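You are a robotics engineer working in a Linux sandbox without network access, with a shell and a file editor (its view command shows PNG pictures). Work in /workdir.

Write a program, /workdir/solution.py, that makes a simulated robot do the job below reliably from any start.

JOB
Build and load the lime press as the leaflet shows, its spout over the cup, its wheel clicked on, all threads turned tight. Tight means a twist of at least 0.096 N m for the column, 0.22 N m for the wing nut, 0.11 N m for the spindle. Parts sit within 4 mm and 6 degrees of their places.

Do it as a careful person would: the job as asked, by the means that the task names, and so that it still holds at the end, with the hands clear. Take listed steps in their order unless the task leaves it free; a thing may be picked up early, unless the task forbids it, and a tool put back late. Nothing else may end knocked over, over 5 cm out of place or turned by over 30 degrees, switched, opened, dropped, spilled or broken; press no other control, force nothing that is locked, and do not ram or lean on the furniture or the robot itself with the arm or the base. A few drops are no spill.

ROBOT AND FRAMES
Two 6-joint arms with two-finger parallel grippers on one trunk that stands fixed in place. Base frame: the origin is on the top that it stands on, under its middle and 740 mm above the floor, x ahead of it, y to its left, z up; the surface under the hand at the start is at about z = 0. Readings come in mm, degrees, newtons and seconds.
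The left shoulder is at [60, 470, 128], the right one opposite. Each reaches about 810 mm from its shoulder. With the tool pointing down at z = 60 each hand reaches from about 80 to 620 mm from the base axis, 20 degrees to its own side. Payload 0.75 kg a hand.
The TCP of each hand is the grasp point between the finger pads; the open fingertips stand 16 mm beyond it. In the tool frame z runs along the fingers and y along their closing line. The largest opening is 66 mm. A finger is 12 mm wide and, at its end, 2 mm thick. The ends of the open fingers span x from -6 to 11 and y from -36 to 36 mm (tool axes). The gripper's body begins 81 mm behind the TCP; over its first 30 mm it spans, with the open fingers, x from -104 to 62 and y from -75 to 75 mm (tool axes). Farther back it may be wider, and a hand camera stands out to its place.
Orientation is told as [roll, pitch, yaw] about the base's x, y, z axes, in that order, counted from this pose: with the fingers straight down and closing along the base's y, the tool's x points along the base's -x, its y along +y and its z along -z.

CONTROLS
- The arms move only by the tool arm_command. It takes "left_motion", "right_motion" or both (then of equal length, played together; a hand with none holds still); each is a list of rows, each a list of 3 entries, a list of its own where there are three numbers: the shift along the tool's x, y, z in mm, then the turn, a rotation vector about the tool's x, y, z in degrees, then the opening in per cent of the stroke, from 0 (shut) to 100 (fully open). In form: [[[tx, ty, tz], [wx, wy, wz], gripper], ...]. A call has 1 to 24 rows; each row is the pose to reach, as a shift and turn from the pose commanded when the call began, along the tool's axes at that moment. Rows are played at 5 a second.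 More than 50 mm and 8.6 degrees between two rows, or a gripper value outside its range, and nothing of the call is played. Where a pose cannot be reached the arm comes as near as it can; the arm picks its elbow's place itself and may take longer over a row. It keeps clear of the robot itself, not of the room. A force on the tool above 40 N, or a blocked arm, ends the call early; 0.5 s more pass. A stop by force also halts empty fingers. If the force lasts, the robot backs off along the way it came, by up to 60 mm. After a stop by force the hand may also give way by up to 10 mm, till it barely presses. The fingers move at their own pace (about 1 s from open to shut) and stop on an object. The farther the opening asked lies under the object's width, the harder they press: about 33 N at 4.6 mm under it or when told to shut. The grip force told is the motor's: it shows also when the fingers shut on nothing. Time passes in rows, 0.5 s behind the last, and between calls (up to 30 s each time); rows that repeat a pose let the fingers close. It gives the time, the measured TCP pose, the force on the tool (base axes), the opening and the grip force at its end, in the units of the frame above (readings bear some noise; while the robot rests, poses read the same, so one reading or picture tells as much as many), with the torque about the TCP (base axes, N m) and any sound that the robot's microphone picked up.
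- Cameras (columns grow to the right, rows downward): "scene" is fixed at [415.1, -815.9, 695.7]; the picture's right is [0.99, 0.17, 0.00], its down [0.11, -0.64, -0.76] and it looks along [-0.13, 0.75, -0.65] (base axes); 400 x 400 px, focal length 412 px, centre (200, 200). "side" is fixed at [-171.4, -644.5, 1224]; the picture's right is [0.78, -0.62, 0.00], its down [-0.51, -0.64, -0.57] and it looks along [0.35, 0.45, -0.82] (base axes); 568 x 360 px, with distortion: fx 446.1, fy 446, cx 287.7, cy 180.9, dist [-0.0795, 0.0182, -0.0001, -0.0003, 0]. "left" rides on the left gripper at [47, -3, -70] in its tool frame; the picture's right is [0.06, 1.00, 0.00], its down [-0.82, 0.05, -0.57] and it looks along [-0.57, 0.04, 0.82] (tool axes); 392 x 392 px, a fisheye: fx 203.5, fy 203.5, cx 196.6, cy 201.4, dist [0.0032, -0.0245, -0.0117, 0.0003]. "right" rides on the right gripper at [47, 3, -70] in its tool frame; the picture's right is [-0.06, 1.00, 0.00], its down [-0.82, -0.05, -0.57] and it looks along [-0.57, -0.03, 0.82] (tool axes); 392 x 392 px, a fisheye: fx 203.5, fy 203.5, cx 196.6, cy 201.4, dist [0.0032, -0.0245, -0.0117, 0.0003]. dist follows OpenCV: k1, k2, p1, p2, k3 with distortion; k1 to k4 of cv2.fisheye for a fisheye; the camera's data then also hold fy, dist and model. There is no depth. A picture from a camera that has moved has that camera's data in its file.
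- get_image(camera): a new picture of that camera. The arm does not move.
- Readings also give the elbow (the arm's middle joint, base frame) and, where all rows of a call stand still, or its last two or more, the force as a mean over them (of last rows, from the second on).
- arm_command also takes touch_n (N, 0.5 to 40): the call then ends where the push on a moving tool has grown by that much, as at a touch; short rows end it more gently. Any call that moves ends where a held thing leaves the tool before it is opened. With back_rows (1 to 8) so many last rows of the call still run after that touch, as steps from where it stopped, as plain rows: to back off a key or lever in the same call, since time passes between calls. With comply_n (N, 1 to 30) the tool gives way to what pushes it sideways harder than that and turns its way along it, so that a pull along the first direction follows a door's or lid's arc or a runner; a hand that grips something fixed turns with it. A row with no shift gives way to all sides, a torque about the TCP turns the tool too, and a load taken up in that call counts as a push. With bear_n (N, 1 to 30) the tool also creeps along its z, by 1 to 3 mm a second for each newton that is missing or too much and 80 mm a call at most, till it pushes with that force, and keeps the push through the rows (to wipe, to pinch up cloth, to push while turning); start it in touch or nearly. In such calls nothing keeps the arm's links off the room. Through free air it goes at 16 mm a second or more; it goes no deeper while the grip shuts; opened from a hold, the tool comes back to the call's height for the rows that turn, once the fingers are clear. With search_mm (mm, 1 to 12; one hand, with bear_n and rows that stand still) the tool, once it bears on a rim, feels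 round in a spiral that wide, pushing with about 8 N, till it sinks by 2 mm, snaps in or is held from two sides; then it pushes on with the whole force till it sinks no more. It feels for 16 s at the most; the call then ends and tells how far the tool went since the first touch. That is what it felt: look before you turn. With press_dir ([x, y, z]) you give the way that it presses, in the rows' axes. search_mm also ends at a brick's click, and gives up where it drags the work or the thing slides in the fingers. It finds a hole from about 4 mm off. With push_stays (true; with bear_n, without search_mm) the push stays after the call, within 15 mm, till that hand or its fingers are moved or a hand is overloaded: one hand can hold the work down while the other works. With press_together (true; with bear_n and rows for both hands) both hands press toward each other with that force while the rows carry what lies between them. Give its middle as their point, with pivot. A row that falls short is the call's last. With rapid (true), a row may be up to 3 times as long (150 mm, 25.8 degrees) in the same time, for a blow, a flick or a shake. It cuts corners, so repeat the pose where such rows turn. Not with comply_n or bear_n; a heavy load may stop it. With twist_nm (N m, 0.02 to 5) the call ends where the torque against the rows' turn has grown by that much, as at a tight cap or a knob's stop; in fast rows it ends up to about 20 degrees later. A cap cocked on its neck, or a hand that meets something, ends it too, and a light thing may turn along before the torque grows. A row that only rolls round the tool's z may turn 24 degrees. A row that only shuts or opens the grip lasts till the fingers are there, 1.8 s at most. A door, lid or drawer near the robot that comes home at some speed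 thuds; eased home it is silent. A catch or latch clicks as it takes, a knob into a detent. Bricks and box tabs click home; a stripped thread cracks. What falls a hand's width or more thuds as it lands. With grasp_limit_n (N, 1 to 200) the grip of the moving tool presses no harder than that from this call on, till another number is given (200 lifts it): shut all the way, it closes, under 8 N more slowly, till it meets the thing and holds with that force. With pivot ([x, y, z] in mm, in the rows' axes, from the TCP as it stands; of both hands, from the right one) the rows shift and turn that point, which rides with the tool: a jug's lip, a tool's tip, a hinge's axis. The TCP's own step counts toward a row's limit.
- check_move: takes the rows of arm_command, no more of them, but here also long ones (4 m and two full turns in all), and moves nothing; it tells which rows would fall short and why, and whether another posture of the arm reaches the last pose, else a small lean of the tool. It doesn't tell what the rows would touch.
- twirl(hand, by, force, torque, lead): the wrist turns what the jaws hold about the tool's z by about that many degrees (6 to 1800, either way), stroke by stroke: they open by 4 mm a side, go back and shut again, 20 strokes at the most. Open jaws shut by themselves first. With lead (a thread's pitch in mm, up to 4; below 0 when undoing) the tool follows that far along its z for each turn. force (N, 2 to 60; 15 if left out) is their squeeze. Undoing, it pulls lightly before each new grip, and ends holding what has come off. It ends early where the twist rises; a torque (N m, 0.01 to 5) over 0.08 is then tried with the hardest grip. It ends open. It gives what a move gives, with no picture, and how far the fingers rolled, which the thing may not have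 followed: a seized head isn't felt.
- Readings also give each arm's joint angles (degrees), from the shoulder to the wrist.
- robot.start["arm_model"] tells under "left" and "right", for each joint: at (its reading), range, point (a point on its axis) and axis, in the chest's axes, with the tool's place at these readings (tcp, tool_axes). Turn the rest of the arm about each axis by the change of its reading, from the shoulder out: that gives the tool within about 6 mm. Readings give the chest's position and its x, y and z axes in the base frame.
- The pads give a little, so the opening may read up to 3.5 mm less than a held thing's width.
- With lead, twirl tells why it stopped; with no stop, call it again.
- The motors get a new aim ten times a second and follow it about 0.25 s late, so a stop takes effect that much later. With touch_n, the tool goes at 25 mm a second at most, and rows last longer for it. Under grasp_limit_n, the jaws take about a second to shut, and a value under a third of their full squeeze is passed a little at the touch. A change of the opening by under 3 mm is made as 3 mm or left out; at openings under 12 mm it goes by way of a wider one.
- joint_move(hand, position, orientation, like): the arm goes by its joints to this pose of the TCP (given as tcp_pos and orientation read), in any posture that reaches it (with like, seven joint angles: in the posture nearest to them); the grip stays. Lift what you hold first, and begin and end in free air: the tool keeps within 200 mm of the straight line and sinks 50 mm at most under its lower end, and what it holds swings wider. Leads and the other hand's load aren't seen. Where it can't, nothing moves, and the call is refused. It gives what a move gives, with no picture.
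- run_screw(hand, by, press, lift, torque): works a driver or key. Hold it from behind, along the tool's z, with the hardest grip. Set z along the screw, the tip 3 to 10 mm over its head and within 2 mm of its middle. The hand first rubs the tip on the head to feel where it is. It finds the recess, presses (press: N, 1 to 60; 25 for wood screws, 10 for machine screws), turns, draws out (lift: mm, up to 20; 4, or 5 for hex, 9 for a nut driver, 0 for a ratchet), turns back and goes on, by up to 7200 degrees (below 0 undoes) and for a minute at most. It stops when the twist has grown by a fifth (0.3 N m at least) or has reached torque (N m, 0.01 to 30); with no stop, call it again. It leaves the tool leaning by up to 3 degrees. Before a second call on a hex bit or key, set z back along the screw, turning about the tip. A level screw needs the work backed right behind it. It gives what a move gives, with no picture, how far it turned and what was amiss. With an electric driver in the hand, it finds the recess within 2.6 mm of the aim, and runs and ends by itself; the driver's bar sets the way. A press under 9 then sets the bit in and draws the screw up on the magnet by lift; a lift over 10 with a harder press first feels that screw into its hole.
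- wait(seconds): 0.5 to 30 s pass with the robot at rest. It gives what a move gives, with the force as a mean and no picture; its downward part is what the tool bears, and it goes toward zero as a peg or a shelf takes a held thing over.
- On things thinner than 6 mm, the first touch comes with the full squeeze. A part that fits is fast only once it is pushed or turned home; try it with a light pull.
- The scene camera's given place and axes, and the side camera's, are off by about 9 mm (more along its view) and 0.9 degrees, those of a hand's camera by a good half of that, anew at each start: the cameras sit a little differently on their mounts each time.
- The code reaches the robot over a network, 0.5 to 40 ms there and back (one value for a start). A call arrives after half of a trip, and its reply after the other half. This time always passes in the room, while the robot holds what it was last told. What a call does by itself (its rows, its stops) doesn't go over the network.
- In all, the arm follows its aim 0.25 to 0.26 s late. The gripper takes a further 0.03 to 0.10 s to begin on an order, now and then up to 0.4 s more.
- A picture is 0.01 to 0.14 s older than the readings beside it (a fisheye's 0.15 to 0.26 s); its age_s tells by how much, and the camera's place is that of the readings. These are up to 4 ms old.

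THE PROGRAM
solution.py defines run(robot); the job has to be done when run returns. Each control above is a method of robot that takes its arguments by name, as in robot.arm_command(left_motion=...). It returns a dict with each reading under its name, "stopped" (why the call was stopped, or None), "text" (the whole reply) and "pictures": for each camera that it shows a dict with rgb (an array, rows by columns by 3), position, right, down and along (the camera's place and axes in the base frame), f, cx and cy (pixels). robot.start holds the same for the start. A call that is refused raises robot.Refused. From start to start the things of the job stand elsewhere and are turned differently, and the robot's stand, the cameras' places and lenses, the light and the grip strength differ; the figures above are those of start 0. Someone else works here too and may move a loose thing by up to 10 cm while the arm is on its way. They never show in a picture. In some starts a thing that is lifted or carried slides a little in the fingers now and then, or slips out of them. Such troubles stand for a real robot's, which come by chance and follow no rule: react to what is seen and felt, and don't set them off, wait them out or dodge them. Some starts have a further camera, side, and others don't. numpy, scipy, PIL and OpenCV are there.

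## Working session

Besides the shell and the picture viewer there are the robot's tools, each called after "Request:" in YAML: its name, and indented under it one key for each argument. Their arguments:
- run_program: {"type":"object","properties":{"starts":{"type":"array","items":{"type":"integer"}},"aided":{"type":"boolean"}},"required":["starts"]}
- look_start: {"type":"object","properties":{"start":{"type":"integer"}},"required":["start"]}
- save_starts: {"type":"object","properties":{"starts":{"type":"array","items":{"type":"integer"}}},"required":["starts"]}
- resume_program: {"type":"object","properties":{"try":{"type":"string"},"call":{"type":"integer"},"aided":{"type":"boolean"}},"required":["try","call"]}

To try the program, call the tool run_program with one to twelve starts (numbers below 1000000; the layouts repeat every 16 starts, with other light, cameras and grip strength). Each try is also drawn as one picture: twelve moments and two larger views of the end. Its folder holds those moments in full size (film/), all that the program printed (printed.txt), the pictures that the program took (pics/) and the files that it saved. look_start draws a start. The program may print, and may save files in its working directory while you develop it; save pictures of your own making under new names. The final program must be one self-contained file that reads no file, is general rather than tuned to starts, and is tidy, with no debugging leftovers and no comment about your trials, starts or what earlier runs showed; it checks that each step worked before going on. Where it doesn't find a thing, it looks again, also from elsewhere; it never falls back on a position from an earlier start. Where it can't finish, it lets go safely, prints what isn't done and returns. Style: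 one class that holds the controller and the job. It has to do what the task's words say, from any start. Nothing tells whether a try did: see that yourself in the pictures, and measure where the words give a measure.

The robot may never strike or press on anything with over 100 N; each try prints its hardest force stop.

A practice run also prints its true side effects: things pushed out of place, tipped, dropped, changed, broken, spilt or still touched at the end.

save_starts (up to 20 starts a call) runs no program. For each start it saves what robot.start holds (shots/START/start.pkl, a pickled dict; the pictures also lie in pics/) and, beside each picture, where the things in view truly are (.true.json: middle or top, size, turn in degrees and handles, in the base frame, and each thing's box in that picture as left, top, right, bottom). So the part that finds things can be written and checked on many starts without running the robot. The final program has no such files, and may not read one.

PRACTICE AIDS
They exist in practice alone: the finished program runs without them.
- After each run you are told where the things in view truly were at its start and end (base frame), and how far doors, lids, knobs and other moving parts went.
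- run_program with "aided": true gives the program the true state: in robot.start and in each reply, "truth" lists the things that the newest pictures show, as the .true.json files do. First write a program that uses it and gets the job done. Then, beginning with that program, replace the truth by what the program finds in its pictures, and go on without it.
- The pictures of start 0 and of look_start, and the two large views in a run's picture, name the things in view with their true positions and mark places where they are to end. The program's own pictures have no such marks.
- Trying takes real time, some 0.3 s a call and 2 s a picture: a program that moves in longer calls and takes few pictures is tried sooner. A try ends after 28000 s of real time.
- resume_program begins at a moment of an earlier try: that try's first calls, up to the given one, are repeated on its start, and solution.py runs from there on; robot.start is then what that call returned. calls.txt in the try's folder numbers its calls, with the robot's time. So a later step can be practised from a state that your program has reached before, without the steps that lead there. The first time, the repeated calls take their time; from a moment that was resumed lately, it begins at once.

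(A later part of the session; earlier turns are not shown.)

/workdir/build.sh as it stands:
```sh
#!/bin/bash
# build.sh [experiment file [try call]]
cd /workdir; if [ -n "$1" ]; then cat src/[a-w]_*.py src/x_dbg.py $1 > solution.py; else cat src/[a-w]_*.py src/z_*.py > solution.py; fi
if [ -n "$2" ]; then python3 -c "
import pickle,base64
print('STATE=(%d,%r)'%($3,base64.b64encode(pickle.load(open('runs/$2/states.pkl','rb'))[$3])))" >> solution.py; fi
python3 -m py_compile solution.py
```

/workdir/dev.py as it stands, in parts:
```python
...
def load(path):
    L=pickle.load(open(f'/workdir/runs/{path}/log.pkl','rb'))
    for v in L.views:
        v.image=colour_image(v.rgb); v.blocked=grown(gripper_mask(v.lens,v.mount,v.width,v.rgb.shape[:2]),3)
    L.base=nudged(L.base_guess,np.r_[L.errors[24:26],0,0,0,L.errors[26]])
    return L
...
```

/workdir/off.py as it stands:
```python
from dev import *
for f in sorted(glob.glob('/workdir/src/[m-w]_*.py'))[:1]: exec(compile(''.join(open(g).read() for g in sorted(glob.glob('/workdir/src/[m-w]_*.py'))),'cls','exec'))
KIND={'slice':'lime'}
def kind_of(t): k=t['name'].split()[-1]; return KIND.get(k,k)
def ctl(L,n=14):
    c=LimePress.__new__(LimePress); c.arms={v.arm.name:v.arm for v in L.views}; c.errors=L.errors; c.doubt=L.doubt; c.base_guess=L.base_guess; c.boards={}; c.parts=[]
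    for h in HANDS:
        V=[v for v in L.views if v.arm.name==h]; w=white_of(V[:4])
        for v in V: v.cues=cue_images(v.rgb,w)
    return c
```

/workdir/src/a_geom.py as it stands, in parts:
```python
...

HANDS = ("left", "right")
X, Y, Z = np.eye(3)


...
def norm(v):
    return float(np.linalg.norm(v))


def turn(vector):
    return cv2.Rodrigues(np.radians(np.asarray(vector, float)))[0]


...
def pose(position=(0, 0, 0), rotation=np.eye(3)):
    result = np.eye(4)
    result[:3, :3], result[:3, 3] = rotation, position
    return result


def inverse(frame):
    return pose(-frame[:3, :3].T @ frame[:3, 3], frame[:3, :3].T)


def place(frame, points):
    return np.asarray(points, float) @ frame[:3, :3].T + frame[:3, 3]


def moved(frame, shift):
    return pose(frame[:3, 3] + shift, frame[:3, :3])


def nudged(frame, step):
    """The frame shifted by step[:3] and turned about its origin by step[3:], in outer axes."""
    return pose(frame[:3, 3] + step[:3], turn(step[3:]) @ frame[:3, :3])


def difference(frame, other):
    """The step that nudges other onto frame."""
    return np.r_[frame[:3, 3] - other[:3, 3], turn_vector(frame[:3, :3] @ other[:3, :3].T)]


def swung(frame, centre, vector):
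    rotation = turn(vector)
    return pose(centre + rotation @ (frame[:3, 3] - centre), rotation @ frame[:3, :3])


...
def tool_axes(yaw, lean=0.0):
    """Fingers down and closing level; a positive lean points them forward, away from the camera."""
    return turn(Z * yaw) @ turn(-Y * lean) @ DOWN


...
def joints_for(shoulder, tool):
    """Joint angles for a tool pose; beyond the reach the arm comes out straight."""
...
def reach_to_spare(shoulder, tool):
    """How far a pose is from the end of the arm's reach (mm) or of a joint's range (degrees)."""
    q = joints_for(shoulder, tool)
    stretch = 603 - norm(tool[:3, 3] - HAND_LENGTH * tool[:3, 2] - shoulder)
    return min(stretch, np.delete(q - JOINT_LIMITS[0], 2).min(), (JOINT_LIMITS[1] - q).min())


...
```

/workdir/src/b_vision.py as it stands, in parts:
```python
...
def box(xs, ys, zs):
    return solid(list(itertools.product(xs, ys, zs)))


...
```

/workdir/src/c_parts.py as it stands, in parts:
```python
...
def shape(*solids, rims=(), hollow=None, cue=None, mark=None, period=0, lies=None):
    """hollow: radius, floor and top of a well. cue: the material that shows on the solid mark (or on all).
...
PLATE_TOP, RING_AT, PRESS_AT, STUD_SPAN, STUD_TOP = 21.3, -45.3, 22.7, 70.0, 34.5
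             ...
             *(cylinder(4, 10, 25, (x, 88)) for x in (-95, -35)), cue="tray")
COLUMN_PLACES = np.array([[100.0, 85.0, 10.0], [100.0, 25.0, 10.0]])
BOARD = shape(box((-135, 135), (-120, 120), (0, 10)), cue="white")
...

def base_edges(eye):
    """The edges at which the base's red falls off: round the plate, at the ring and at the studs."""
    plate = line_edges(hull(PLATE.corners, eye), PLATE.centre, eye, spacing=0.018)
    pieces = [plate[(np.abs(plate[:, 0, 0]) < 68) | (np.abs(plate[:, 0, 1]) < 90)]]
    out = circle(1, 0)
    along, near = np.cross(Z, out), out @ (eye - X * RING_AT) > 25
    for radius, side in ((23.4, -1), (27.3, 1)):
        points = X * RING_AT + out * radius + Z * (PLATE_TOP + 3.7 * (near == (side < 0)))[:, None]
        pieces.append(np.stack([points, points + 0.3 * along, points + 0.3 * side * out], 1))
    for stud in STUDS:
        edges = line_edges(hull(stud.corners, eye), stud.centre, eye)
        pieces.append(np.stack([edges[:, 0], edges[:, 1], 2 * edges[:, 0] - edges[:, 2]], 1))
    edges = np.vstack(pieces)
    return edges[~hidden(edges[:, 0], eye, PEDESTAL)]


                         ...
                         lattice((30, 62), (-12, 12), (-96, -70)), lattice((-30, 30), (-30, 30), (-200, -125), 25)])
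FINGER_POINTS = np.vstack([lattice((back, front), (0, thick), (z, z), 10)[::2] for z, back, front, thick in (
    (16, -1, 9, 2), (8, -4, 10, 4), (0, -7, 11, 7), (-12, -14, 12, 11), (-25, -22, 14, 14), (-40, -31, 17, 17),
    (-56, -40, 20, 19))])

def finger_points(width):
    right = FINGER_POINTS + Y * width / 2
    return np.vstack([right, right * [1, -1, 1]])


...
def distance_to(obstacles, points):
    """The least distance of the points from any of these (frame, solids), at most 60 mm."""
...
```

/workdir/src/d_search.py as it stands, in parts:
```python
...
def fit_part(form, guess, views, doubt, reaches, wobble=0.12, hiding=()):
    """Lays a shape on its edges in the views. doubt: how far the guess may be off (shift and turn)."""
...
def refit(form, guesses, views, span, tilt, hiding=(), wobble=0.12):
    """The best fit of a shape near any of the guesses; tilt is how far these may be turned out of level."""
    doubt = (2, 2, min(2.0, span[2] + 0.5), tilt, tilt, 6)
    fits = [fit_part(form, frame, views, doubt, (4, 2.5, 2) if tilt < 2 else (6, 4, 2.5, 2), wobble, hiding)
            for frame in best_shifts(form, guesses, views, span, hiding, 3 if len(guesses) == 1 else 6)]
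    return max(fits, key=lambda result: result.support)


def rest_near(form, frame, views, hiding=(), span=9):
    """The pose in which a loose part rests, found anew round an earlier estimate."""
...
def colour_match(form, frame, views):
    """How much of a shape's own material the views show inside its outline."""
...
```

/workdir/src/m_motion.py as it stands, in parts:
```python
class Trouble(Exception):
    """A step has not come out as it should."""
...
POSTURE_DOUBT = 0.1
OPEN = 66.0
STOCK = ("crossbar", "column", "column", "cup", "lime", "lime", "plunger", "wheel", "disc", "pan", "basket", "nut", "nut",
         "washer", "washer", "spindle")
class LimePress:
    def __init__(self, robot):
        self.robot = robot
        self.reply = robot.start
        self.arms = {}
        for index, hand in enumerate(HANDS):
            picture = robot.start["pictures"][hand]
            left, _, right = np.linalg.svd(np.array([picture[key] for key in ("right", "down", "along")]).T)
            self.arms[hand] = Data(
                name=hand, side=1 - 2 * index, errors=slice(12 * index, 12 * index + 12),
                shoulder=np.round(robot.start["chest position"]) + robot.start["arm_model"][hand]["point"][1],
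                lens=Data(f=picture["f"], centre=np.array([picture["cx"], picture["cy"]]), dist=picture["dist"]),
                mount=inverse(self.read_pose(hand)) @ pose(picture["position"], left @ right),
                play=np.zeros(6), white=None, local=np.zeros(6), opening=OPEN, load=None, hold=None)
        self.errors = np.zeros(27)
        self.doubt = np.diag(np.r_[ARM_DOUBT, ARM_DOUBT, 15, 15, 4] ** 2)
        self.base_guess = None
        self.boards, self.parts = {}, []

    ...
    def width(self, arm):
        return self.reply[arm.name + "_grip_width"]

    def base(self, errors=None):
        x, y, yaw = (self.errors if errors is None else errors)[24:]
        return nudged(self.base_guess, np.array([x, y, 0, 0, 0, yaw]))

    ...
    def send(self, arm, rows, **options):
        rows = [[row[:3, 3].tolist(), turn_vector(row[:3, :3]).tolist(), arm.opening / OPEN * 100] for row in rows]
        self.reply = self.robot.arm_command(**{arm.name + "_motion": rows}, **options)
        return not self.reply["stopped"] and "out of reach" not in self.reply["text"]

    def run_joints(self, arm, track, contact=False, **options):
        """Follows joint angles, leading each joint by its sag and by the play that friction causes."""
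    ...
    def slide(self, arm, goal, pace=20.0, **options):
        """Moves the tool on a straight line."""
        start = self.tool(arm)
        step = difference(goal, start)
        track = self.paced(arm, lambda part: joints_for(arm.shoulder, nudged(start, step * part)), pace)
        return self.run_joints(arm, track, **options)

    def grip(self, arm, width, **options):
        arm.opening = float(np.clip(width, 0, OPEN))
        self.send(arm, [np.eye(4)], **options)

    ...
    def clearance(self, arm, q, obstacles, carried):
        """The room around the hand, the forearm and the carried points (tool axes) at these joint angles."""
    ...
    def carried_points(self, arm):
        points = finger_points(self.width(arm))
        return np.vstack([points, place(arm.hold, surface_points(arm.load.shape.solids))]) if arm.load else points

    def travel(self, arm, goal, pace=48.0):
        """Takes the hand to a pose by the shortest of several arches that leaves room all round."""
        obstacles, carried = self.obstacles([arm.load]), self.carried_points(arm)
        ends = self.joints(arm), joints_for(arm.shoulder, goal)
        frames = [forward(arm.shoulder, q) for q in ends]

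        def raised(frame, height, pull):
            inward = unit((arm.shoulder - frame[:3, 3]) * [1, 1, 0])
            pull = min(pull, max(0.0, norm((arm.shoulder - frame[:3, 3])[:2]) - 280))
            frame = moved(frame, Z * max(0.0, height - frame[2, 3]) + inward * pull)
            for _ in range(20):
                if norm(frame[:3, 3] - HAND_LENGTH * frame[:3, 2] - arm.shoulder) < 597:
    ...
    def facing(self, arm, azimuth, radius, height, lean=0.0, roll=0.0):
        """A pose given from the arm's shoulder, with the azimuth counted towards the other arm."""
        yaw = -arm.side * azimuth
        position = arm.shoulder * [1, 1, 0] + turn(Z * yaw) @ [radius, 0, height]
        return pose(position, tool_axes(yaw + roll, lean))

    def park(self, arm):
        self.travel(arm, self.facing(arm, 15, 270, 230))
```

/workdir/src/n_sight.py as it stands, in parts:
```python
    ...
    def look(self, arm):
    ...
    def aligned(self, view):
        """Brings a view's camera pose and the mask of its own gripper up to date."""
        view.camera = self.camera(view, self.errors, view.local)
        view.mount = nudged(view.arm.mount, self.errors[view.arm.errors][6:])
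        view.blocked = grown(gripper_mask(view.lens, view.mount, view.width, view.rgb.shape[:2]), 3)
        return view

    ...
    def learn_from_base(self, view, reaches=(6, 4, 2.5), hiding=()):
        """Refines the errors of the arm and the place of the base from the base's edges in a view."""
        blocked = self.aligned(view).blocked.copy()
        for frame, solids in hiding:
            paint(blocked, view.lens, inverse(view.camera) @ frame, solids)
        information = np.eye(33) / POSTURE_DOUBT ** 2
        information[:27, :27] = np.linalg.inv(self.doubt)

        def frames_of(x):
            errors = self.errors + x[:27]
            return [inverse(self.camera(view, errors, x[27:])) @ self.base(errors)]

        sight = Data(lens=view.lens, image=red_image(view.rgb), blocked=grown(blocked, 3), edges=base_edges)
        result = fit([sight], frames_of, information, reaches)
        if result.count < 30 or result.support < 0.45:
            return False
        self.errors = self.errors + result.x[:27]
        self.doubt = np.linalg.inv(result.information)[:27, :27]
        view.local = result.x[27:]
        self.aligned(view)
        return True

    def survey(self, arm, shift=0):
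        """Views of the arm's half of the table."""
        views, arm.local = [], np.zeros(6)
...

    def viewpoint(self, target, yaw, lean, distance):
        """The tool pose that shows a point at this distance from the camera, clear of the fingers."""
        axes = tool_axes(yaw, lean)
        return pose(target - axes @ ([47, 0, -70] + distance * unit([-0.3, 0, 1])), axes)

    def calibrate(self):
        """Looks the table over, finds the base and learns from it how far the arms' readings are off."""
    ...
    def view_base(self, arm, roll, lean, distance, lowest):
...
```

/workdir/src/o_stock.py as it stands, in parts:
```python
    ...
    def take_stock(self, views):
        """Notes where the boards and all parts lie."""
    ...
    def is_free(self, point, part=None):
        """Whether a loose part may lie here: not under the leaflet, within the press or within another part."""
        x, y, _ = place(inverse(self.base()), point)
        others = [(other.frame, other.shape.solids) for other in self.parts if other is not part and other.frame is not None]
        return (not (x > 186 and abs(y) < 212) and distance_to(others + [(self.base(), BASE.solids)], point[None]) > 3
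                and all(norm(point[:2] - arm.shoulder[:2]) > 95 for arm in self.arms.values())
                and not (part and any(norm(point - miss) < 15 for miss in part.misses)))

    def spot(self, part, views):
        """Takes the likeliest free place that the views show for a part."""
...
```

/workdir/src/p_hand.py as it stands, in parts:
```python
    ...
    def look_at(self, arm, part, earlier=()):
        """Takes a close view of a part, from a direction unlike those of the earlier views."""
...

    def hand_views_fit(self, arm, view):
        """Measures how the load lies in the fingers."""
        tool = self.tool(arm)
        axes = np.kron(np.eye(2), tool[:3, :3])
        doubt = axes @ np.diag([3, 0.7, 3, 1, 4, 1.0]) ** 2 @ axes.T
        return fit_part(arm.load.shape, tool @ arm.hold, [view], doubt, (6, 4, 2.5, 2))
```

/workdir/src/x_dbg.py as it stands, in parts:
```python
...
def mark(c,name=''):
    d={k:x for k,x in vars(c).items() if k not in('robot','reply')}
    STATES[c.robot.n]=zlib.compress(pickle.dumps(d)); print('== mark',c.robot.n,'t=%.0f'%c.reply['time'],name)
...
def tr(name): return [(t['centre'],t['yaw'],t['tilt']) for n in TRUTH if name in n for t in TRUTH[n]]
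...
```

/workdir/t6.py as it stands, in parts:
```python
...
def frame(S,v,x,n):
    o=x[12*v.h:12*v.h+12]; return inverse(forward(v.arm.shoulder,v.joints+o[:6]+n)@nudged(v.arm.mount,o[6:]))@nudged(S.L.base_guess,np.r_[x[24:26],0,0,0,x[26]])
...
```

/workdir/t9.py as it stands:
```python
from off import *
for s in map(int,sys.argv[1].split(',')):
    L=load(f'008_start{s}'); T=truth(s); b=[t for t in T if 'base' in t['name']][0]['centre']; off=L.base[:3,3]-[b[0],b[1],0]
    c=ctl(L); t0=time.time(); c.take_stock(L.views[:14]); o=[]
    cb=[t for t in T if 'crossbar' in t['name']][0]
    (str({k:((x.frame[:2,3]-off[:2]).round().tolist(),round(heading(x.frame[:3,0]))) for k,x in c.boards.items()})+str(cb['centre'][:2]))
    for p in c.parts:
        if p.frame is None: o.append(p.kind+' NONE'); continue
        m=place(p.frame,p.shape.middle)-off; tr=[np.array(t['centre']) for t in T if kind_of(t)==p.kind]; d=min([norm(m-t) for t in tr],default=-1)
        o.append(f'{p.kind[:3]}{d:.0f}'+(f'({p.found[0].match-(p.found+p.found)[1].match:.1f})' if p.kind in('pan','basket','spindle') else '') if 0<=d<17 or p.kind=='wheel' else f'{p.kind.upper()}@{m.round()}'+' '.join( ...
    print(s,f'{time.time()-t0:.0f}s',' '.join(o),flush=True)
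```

```bash
cd /workdir
python3 - <<'E'
s=open('src/c_parts.py').read()
s=s.replace('''def base_edges(eye):''','''PAD = np.array([3.0, 0.0, 16.5])
ANY_SPIN, LEANS, STEEP_LEANS = range(0, 360, 15), (0, 10, -10, 20, -20, 30, -30, 38, 46), (48, 56, 64, 75, 90, -48, -56, -64)


def grips(point, width, depth, squeeze=200, spins=ANY_SPIN, leans=LEANS, gap=16):
    """Tool poses in a part's axes that hold it at a point, with the fingertips reaching depth beyond it."""
    return [Data(tool=pose(point - axes @ (PAD - Z * depth), axes), point=point, lean=lean, width=width, squeeze=squeeze,
                 opening=min(OPEN, width + gap))
            for spin in spins for lean in leans for axes in [tool_axes(spin, lean)]]


GRIPS = {
    "cup": grips(Z * 27, 43.8, 11, squeeze=9),
    "pan": [grip for at in range(50, 320, 20)
            for grip in grips(turn(Z * at) @ [41.2, 0, 22], 1.6, 6, spins=(at + 90, at - 90), leans=LEANS[:7], gap=20)],
    "disc": grips(Z * 5.5, 50.6, 4, gap=12, leans=LEANS[:6]),
    "basket": grips(Z * 50, 58.4, 11, squeeze=20),
    "lime": grips(Z * 9, 45.2, 4, squeeze=5, leans=LEANS[:5]),
    "plunger": grips(Z * 49, 17.4, 8),
    "column": grips(Z * 126, 19.2, 13, leans=LEANS + STEEP_LEANS[:5]),
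    "crossbar": grips(Z * 6.5, 30, 6, spins=(0, 180)),
    "washer": grips(Z * 1.5, 22, 3.5),
    "nut": (grips(Z * 5.5, 15.6, 4, spins=(0, 180))
            + grips(Z * 13, 39, 4.5, spins=(90, 270), leans=LEANS + STEEP_LEANS, gap=12)),
    "spindle": grips(Z * 58, 28, 8, leans=LEANS + STEEP_LEANS),
    "wheel": grips(Z * 12, 56, 9),
}


def base_edges(eye):''')
s=s.replace('''HANDS = ("left", "right")''','''XX''')
open('src/c_parts.py','w').write(s)
s=open('src/a_geom.py').read()
s=s.replace('''HANDS = ("left", "right")\n''','''HANDS = ("left", "right")\nOPEN = 66.0\n''')
open('src/a_geom.py','w').write(s)
s=open('src/m_motion.py').read()
s=s.replace("OPEN = 66.0\n","")
s=s.replace("self.send(arm, [np.eye(4)], **options)","self.send(arm, [np.eye(4)], **options)")
open('src/m_motion.py','w').write(s)
s=open('src/p_hand.py').read()
a=s.index("    def hand_views_fit")
s=s[:a]+'''    def locate(self, arm, part):
        """Measures a loose part in two close views; where it is not there, looks for it nearby, then all over."""
        for attempt in range(6):
            if part.frame is not None:
                views = [self.look_at(arm, part)]
                views.append(self.look_at(arm, part, views))
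                if self.measure(part, views):
                    return views
                part.misses.append(place(part.frame, part.shape.middle))
                nearby = self.spot(part, views) and self.measure(part, views)
                if nearby:
                    part.misses = []
                    continue
            part.frame = None
            part.misses = part.misses[-1:] if attempt % 2 else part.misses
            self.spot(part, self.look_round(10 * (attempt % 3) - 10))
            arm = self.nearest_arm(part)
        raise Trouble(f"the {part.kind} is not to be found")

    def nearest_arm(self, part):
        if part.frame is None:
            return self.arms["right"]
        return min(self.arms.values(), key=lambda arm: norm(arm.shoulder - part.frame[:3, 3]))

    def measure(self, part, views):
        """Takes the pose of a part from close views, if they show it near where it is thought to be."""
        result = rest_near(part.shape, part.frame, views, self.obstacles([part]))
        colour = colour_match(part.shape, result.frame, views)
        DEBUG and print("  measure", part.kind, place(result.frame, part.shape.middle), result.frame[:3, 2].round(2).tolist(), "support %.2f colour %.2f" % (result.support, colour))
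        if result.support < 0.35 or not self.is_free(place(result.frame, part.shape.middle), part):
            return False
        part.frame = result.frame
        return True

    def strain(self, arm, tool, opening, obstacles, floors=()):
        """What speaks against a pose of the hand: little room, little reach or a twisted wrist."""
        spare = reach_to_spare(arm.shoulder, tool)
        if spare < 2:
            return np.inf
        q = joints_for(arm.shoulder, tool)
        fingers = distance_to(obstacles, place(tool, finger_points(opening)))
        hand = self.clearance(arm, q, obstacles + list(floors), np.zeros((0, 3))) if fingers > 0.8 else 0
        if hand < 5:
            return np.inf
        return (3 * max(0.0, 6 - fingers) + max(0.0, 20 - hand) + 0.5 * max(0.0, 20 - spare) + 0.04 * abs(q[5])
                + 0.06 * abs(q[3]))

    def floors(self):
        """The table and the flat tops of the boards, and apart from them all that stands on the boards."""
        flat = [(np.eye(4), [TABLE])] + [(board.frame, board.shape.solids[:1]) for board in self.boards.values()]
        return flat, [(board.frame, board.shape.solids[1:]) for board in self.boards.values()]

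    def off_floor(self, tool, grip, floors):
        """The tool pose drawn back just so far that the fingertips clear the floor, or None if that is too far."""
        tips = np.vstack([finger_points(width)[:, :] for width in (grip.opening, grip.width)])
        for back in (0, 0.8, 1.6, 2.4):
            drawn = tool @ pose(-Z * back)
            if distance_to(floors, place(drawn, tips)) > 0.6:
                return drawn, back
        return None, np.inf

    def plan(self, part, goals, lift, arms=None):
        """The best hand and grip to take a part from where it lies to one of the goals."""
        floors, fixtures = self.floors()
        obstacles = self.obstacles([part, *self.boards.values()]) + fixtures
        plans = []
        for arm in arms or self.arms.values():
            ends = {}
            for grip in GRIPS[part.kind]:
                tool = part.frame @ grip.tool
                if tool[2, 2] > -0.55 or abs(tool[2, 1]) > 0.42 or reach_to_spare(arm.shoulder, tool) < 2:
                    continue
                tool, back = self.off_floor(tool, grip, floors)
                if tool is None or min(reach_to_spare(arm.shoulder, each) for each in self.way_out(tool, grip)) < 0:
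                    continue
                key = (grip.lean, grip.width) if len(goals) > 2 else id(grip)
                if key not in ends:
                    ends[key] = min(self.end_strain(arm, goal @ grip.tool, grip, lift, obstacles) for goal in goals)
                cost = ends[key] + 4 * back + 0.25 * abs(grip.lean) + 40 * abs(tool[2, 1]) * (abs(grip.lean) > 47)
                if cost < np.inf:
                    cost += self.strain(arm, tool, grip.opening, obstacles, floors)
                    plans.append(Data(arm=arm, grip=grip, hold=inverse(tool) @ part.frame, cost=cost))
        return sorted((plan for plan in plans if plan.cost < np.inf), key=lambda plan: plan.cost)

    def way_out(self, tool, grip):
        """The poses in front of a grip and above it."""
        return tool @ pose(-Z * (22 + PAD[2] - place(inverse(grip.tool), grip.point)[2])), moved(tool, Z * 14)

    def end_strain(self, arm, tool, grip, lift, obstacles):
        if min(reach_to_spare(arm.shoulder, each) for each in (moved(tool, Z * lift), tool @ pose(-Z * 20))) < 1:
            return np.inf
        return self.strain(arm, moved(tool, Z * 2), grip.width + 4, obstacles)

    def settle(self, arm, goal, tolerance=0.8, pace=4.0):
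        """Brings the tool to a pose and corrects what the joints' friction leaves over."""
        for _ in range(4):
            self.slide(arm, goal, pace)
            error = difference(self.tool(arm), goal)
            if norm(error[:2]) < tolerance and abs(error[2]) < 1.8 * tolerance:
                break

    def pick(self, part, goals, lift):
        """Takes up a part in such a way that it can be set down at one of the goals."""
        arm = self.nearest_arm(part)
        views = self.locate(arm, part)
        plans = self.plan(part, goals, lift)
        if not plans:
            raise Trouble(f"no hand can take the {part.kind} to its place")
        plan = plans[0]
        DEBUG and print("  plan", part.kind, plan.arm.name, "lean", plan.grip.lean, "w", plan.grip.width, "cost %.0f" % plan.cost, len(plans))
        if plan.arm is not arm:
            arm, views = plan.arm, self.locate(plan.arm, part)
        self.travel(arm, self.way_out(part.frame @ inverse(plan.hold), plan.grip)[0])
        views.append(self.look(arm))
        result = fit_part(part.shape, part.frame, views, (2, 2, 2, 1, 1, 2), (4, 2.5, 2), hiding=self.obstacles([part]))
        last = fit_part(part.shape, result.frame, views[-1:], (1, 1, 1, 0.5, 0.5, 1), (2.5, 2), hiding=self.obstacles([part]))
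        DEBUG and print("  last look %.2f %.2f" % (result.support, last.support), difference(result.frame, part.frame), difference(last.frame, result.frame))
        if last.support < 0.25:
            raise Trouble(f"the {part.kind} has been moved")
        part.frame = last.frame
        goal = part.frame @ inverse(plan.hold)
        arm.opening = plan.grip.opening
        self.slide(arm, goal @ pose(-Z * (norm(self.tool(arm)[:3, 3] - goal[:3, 3]) - 16)), 8)
        self.slide(arm, goal @ pose(-Z * 5), 8)
        self.settle(arm, goal, 1.0)
        before = self.tool(arm)
        self.grip(arm, 0, grasp_limit_n=plan.grip.squeeze)
        DEBUG and print("  grasp", difference(before, goal), "w", self.width(arm), "f", self.reply[arm.name + "_grip_force"], self.reply[arm.name + "_ft_force"])
        if not -4 < self.width(arm) - plan.grip.width < 3:
            self.let_go(arm, plan.grip.opening)
            raise Trouble(f"the {part.kind} is not in the fingers")
        offset = difference(inverse(before) @ part.frame, plan.hold)
        arm.load, arm.grip, part.seat = part, plan.grip, None
        arm.hold = nudged(swung(plan.hold, place(plan.hold, plan.grip.point), Y * offset[4]), np.zeros(6))
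        arm.hold = moved(arm.hold, (place(inverse(before) @ part.frame, plan.grip.point) - place(arm.hold, plan.grip.point)) * [1, 0, 1])
        self.slide(arm, moved(self.tool(arm), Z * 14), 10)
        return arm

    def let_go(self, arm, opening, back=25):
        """Opens the fingers and draws them back."""
        if arm.load:
            arm.load.frame = self.tool(arm) @ arm.hold
        arm.load = arm.hold = None
        self.grip(arm, opening, grasp_limit_n=200)
        self.slide(arm, self.tool(arm) @ pose(-Z * back), 12)

    def check_hold(self, arm, view):
        """Sees that the load is still in the fingers, and how it lies there."""
        part, tool = arm.load, self.tool(arm)
        if self.width(arm) < arm.grip.width - 4.5:
            part.frame = arm.load = arm.hold = None
            raise Trouble(f"the {part.kind} has slipped out of the fingers")
        axes = np.kron(np.eye(2), tool[:3, :3])
        lever = np.eye(6)
        lever[:3, 3:] = np.cross(np.eye(3), arm.hold[:3, :3] @ (part.shape.middle - arm.grip.point)).T * np.pi / 180
        doubt = axes @ lever @ np.diag([1.5, 0.5, 2, 0.7, 2, 0.7]) ** 2 @ lever.T @ axes.T
        result = fit_part(part.shape, tool @ arm.hold, [view], doubt, (8, 5, 3, 2))
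        DEBUG and print("  hold %.2f" % result.support, result.count, difference(inverse(tool) @ result.frame, arm.hold))
        if result.support > 0.4:
            arm.hold = inverse(tool) @ result.frame
        return result.support
'''
s=s.replace("finger_points(width)[:, :]","finger_points(width)")
open('src/p_hand.py','w').write(s)
s=open('src/c_parts.py').read()
s=s.replace("COLUMN_PLACES =","TABLE = box((-900, 900), (-900, 900), (-50, 0))\nCOLUMN_PLACES =")
s=s.replace("    (16, -1, 9, 2),","    (16.5, -1, 9, 2),")
s=s.replace("(z, z), 10)[::2] for","(z, z + 0.01), 10)[::2] for")
open('src/c_parts.py','w').write(s)
s=open('src/n_sight.py').read()
s=s.replace('''    def viewpoint(self''','''    def look_round(self, shift):
        return [view for arm in self.arms.values() for view in self.survey(arm, shift)]

    def viewpoint(self''')
s=s.replace('''        view.local = result.x[27:]
        self.aligned(view)
''','''        view.local = result.x[27:]
        self.aligned(view)
        for part in self.parts:
            if part.seat is not None:
                part.frame = self.base() @ part.seat
''')
open('src/n_sight.py','w').write(s)
s=open('src/m_motion.py').read()
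s=s.replace('''        obstacles, carried = self.obstacles([arm.load]), self.carried_points(arm)
''','''        if self.busy not in (None, arm):
            other, self.busy = self.busy, None
            self.park(other)
        self.busy = arm
        obstacles, carried = self.obstacles([arm.load]), self.carried_points(arm)
''')
s=s.replace('''        self.travel(arm, self.facing(arm, 15, 270, 230))''','''        self.travel(arm, self.facing(arm, 10, 270, 230))
        self.busy = None''')
s=s.replace("        self.base_guess = None\n","        self.base_guess = self.busy = None\n")
s=s.replace("load=None, hold=None)","load=None, hold=None, grip=None)")
open('src/m_motion.py','w').write(s)
E
cat > src/q_set.py <<'E'

    # ------------------------------------------------------------ setting parts in their places

    def sight_base(self, view):
        """Takes up where the base stands now; the hands may have nudged it."""
        self.doubt[24:, 24:] += np.diag([0.8, 0.8, 0.3]) ** 2
        hiding = [(part.frame, part.shape.solids) for part in self.parts if part.frame is not None and part is not view.arm.load]
        if view.arm.load:
            hiding.append((self.tool(view.arm) @ view.arm.hold, view.arm.load.shape.solids))
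        before = self.base()
        seen = self.learn_from_base(view, (8, 5, 3, 2.5), hiding)
        DEBUG and print("  base", seen, difference(self.base(), before)[[0, 1, 5]])
        return seen

    def turned_goals(self, part, seat):
        period = 15 if part.kind == "nut" else part.shape.period or 15
        return [self.base() @ seat @ pose(rotation=turn(Z * yaw)) for yaw in range(0, 360, period)]

    def height(self, arm, goal):
        """How far the load is above a goal."""
        return place(self.tool(arm) @ arm.hold, arm.grip.point * [1, 1, 0])[2] - goal[2, 3]

    def hold_at(self, arm, goal, height, shift=np.zeros(3)):
        return moved(goal, shift + Z * height) @ inverse(arm.hold)

    def hover(self, arm, seat, lift):
        """Brings the load over its seat and takes a look at both; gives the seat turned as the hand likes it."""
        part, obstacles = arm.load, self.obstacles([arm.load])
        goal = min(self.turned_goals(part, seat), key=lambda goal: self.end_strain(arm, goal @ inverse(arm.hold), arm.grip, lift, obstacles))
        seat = inverse(self.base()) @ goal
        self.travel(arm, self.hold_at(arm, goal, lift), pace=36)
        view = self.look(arm)
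        self.sight_base(view)
        self.check_hold(arm, view)
        return seat

    def press_to(self, arm, goal, height, shift=np.zeros(3)):
        """Lowers the load towards a height; gives the height that it gets to."""
        start = self.height(arm, goal)
        heights = list(np.linspace(start, height, int(abs(start - height) / 3) + 2)[1:]) + [height]
        self.run_joints(arm, [joints_for(arm.shoulder, self.hold_at(arm, goal, h, shift)) for h in heights], contact=True)
        return self.height(arm, goal)

    def feed(self, arm, goal, entry, step):
        """Pokes the load at its seat, in widening rings, until it sinks past the entry; gives the shift that fits."""
        rings = [ring * step * turn(Z * (at + 30 * ring)) @ X for ring in (1, 2) for at in range(0, 360, 60 // ring)]
        for shift in [np.zeros(3)] + rings:
            self.slide(arm, self.hold_at(arm, goal, entry + 7, shift), 5)
            self.settle(arm, self.hold_at(arm, goal, entry + 3, shift), max(0.6, step / 2.5))
            error = (self.tool(arm) @ arm.hold)[:3, 3] - goal[:3, 3]
            reached = self.press_to(arm, goal, max(entry - 6, -2.5), shift)
            if entry - 2 < reached < entry + 2 and self.reply[arm.name + "_ft_force"][2] < 6:
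                reached = self.press_to(arm, goal, max(entry - 9, -4.5), shift)
            DEBUG and print("  poke", shift[:2], "at", error, "reached %.1f of entry %.1f" % (reached, entry), self.reply[arm.name + "_ft_force"])
            if reached < entry - 2:
                return shift
            if self.width(arm) < arm.grip.width - 4.5:
                break
        raise Trouble(f"the {arm.load.kind} does not go into its place")

    def set_in(self, part, seat, entry, step, release=0.0):
        """Fetches a part and lowers it onto its seat, which it enters at a height of entry."""
        arm = self.pick(part, self.turned_goals(part, seat), entry + 12)
        seat = self.hover(arm, seat, entry + 12)
        goal = self.base() @ seat
        if release > entry - 6 and release > 0:
            shift = np.zeros(3)
            self.settle(arm, self.hold_at(arm, goal, entry + 3))
            self.settle(arm, self.hold_at(arm, goal, release))
        else:
            shift = self.feed(arm, goal, entry, step)
            if self.height(arm, goal) > release + 1:
                self.press_to(arm, goal, release - 2 * (release == 0), shift)
        DEBUG and print("  down to %.1f" % self.height(arm, goal), self.reply[arm.name + "_ft_force"])
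        self.let_go(arm, min(arm.grip.opening, arm.grip.width + 9))
        part.seat, part.frame = seat, goal
        return arm

    def inspect(self, arm, part):
        """Measures where a part has come to rest in the press."""
        self.grip(arm, OPEN)
        views = [self.look(arm)]
        views.append(self.look_at(arm, part, views))
        for view in views:
            self.sight_base(view)
        views = [self.aligned(view) for view in views]
        result = refit(part.shape, [part.frame], views, (4.5, 4.5, 6), 3, self.obstacles([part]))
        DEBUG and print("  inspect", part.kind, "%.2f" % result.support, difference(result.frame, part.frame), (inverse(self.base()) @ result.frame)[:3, 3])
        return result
E
cat >> src/a_geom.py <<'E'
E
sed -i 's/^OPEN = 66.0$/OPEN = 66.0\nDEBUG = True/' src/a_geom.py
cat > ex.py <<'E'
def rel(name):
    b=TRUTH['red press base'][0]; R=turn(Z*(b['yaw']+90)).T
    return [((R@(np.array(t['centre'])-[*b['centre'][:2],0])).round(1).tolist(),t['yaw'],t['tilt']) for n in TRUTH if name in n for t in TRUTH[n]]
def P(c,kind,i=0): return [p for p in c.parts if p.kind==kind][i]
def experiment(c):
    views=c.calibrate(); c.take_stock(views)
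    for arm in c.arms.values():
        for roll,lean,d in ((0,25,170),(50,5,170),(-50,5,170)): c.view_base(arm,roll,lean,d,120)
    mark(c)
    p=P(c,'cup'); arm=c.set_in(p,pose([RING_AT,0,PLATE_TOP]),5,2); c.inspect(arm,p); print(rel('cup'),tr('base')); mark(c)
    p=P(c,'pan'); arm=c.set_in(p,pose([PRESS_AT,0,49],turn(Z*180)),11,2); c.inspect(arm,p); print(rel('pan'),tr('base')); mark(c)
E
./build.sh ex.py; python3 - <<'E'
from off import *
print(FINGER_POINTS.round(1).tolist()[:12],len(FINGER_POINTS))
L=load('008_start0'); c=ctl(L); c.take_stock(L.views[:14]); c.reply={'left_grip_width':66,'right_grip_width':66}
for k,seat,lift in (('cup',pose([RING_AT,0,PLATE_TOP]),17),('pan',pose([PRESS_AT,0,49],turn(Z*180)),23),('column',pose([PRESS_AT,70,23]),23),('spindle',pose([PRESS_AT,0,160]),23)):
    p=[p for p in c.parts if p.kind==k][0]; t=time.time(); pl=c.plan(p,c.turned_goals(p,seat),lift); print(k,time.time()-t,len(pl),[(x.arm.name,x.grip.lean,round(x.cost)) for x in pl[:3]])
E
```

```text
[[-1.0, 0.0, 16.5], [-1.0, 2.0, 16.5], [4.0, 0.0, 16.5], [4.0, 2.0, 16.5], [9.0, 0.0, 16.5], [9.0, 2.0, 16.5], [-4.0, 0.0, 8.0], [-4.0, 4.0, 8.0], [3.0, 0.0, 8.0], [3.0, 4.0, 8.0], [10.0, 0.0, 8.0], [10.0, 4.0, 8.0]] 87
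cup 0.6509006023406982 148 [('left', 0, 3), ('left', 0, 3), ('left', 0, 4)]
pan 0.3737187385559082 79 [('left', 0, 3), ('left', 0, 3), ('left', 0, 4)]
column 0.5242769718170166 135 [('right', 20, 6), ('right', 20, 6), ('right', 20, 7)]
spindle 0.1145172119140625 8 [('right', 75, 30), ('right', 64, 31), ('right', 90, 34)]
```

```bash
cd /workdir && ls -la . src runs | head -80
```

```text
.:
total 189968
drwxr-xr-x  9 agent agent      4096 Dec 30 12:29 .
drwxr-xr-x 22 root  root       4096 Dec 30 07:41 ..
drwxr-xr-x  2 agent agent      4096 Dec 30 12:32 __pycache__
-rwxr-xr-x  1 agent agent       393 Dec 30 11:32 build.sh
-rw-r--r--  1 agent agent 194276418 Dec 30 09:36 cal1.pkl
-rw-r--r--  1 agent agent      1654 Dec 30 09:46 dev.py
-rw-r--r--  1 agent agent      4596 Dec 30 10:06 dims.py
-rw-r--r--  1 agent agent       746 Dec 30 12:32 ex.py
-rw-r--r--  1 agent agent      1451 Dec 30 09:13 exlib.py
-rw-r--r--  1 agent agent      3254 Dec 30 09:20 fit0.py
-rw-r--r--  1 agent agent      1564 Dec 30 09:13 kin.py
-rw-r--r--  1 agent agent     20893 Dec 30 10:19 nuis.pkl
-rw-r--r--  1 agent agent       598 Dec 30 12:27 off.py
drwxr-xr-x  2 agent agent      4096 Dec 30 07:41 pics
drwxr-xr-x 34 agent agent      4096 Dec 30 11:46 runs
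drwxr-xr-x 18 agent agent      4096 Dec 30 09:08 shots
-rw-r--r--  1 agent agent     74104 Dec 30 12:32 solution.py
drwxr-xr-x  2 agent agent      4096 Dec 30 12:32 src
drwxr-xr-x  3 agent agent      4096 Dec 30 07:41 start0
-rw-r--r--  1 agent agent      1534 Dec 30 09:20 t1.py
-rw-r--r--  1 agent agent       771 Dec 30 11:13 t10.py
-rw-r--r--  1 agent agent       361 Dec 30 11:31 t11.py
-rw-r--r--  1 agent agent       730 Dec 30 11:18 t12.py
-rw-r--r--  1 agent agent      2373 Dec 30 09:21 t2.py
-rw-r--r--  1 agent agent      2595 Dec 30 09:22 t3.py
-rw-r--r--  1 agent agent      2724 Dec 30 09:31 t4.py
-rw-r--r--  1 agent agent       715 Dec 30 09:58 t5.py
-rw-r--r--  1 agent agent       357 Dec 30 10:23 t5b.py
-rw-r--r--  1 agent agent      5468 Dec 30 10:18 t6.py
-rw-r--r--  1 agent agent      1815 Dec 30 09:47 t7.py
-rw-r--r--  1 agent agent       901 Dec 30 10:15 t8.py
-rw-r--r--  1 agent agent      1090 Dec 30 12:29 t9.py
-rw-r--r--  1 agent agent       243 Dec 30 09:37 truthlib.py
drwxr-xr-x  2 agent agent      4096 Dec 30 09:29 v
-rw-r--r--  1 agent agent      1181 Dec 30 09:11 vis.py

runs:
total 136
drwxr-xr-x 34 agent agent 4096 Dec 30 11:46 .
drwxr-xr-x  9 agent agent 4096 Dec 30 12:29 ..
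drwxr-xr-x  4 agent agent 4096 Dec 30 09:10 002_start0
drwxr-xr-x  4 agent agent 4096 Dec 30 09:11 003_start0
drwxr-xr-x  4 agent agent 4096 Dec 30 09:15 004_start0
drwxr-xr-x  4 agent agent 4096 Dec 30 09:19 005_start0
drwxr-xr-x  4 agent agent 4096 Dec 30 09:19 005_start3
drwxr-xr-x  4 agent agent 4096 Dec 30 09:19 005_start7
drwxr-xr-x  4 agent agent 4096 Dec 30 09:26 006_start0
drwxr-xr-x  4 agent agent 4096 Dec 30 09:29 007_start0
drwxr-xr-x  4 agent agent 4096 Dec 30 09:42 008_start0
drwxr-xr-x  4 agent agent 4096 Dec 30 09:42 008_start1
drwxr-xr-x  4 agent agent 4096 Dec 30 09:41 008_start10
drwxr-xr-x  4 agent agent 4096 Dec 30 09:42 008_start11
drwxr-xr-x  4 agent agent 4096 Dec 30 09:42 008_start2
drwxr-xr-x  4 agent agent 4096 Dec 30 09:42 008_start3
drwxr-xr-x  4 agent agent 4096 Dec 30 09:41 008_start4
drwxr-xr-x  4 agent agent 4096 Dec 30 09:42 008_start5
drwxr-xr-x  4 agent agent 4096 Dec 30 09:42 008_start6
drwxr-xr-x  4 agent agent 4096 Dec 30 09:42 008_start7
drwxr-xr-x  4 agent agent 4096 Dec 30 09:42 008_start8
drwxr-xr-x  4 agent agent 4096 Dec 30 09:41 008_start9
drwxr-xr-x  4 agent agent 4096 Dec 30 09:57 009_start0
drwxr-xr-x  4 agent agent 4096 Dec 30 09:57 009_start3
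drwxr-xr-x  4 agent agent 4096 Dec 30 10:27 010_start0
drwxr-xr-x  4 agent agent 4096 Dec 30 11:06 011_start0
drwxr-xr-x  4 agent agent 4096 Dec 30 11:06 011_start3
drwxr-xr-x  4 agent agent 4096 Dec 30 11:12 012_start0
drwxr-xr-x  4 agent agent 4096 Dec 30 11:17 013_start0
drwxr-xr-x  4 agent agent 4096 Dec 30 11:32 014_start0
drwxr-xr-x  4 agent agent 4096 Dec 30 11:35 015_start0
drwxr-xr-x  4 agent agent 4096 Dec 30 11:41 016_start0
drwxr-xr-x  4 agent agent 4096 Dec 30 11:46 017_start0
drwxr-xr-x  4 agent agent 4096 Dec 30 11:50 018_start0

src:
total 96
drwxr-xr-x 2 agent agent  4096 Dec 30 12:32 .
drwxr-xr-x 9 agent agent  4096 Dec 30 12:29 ..
```

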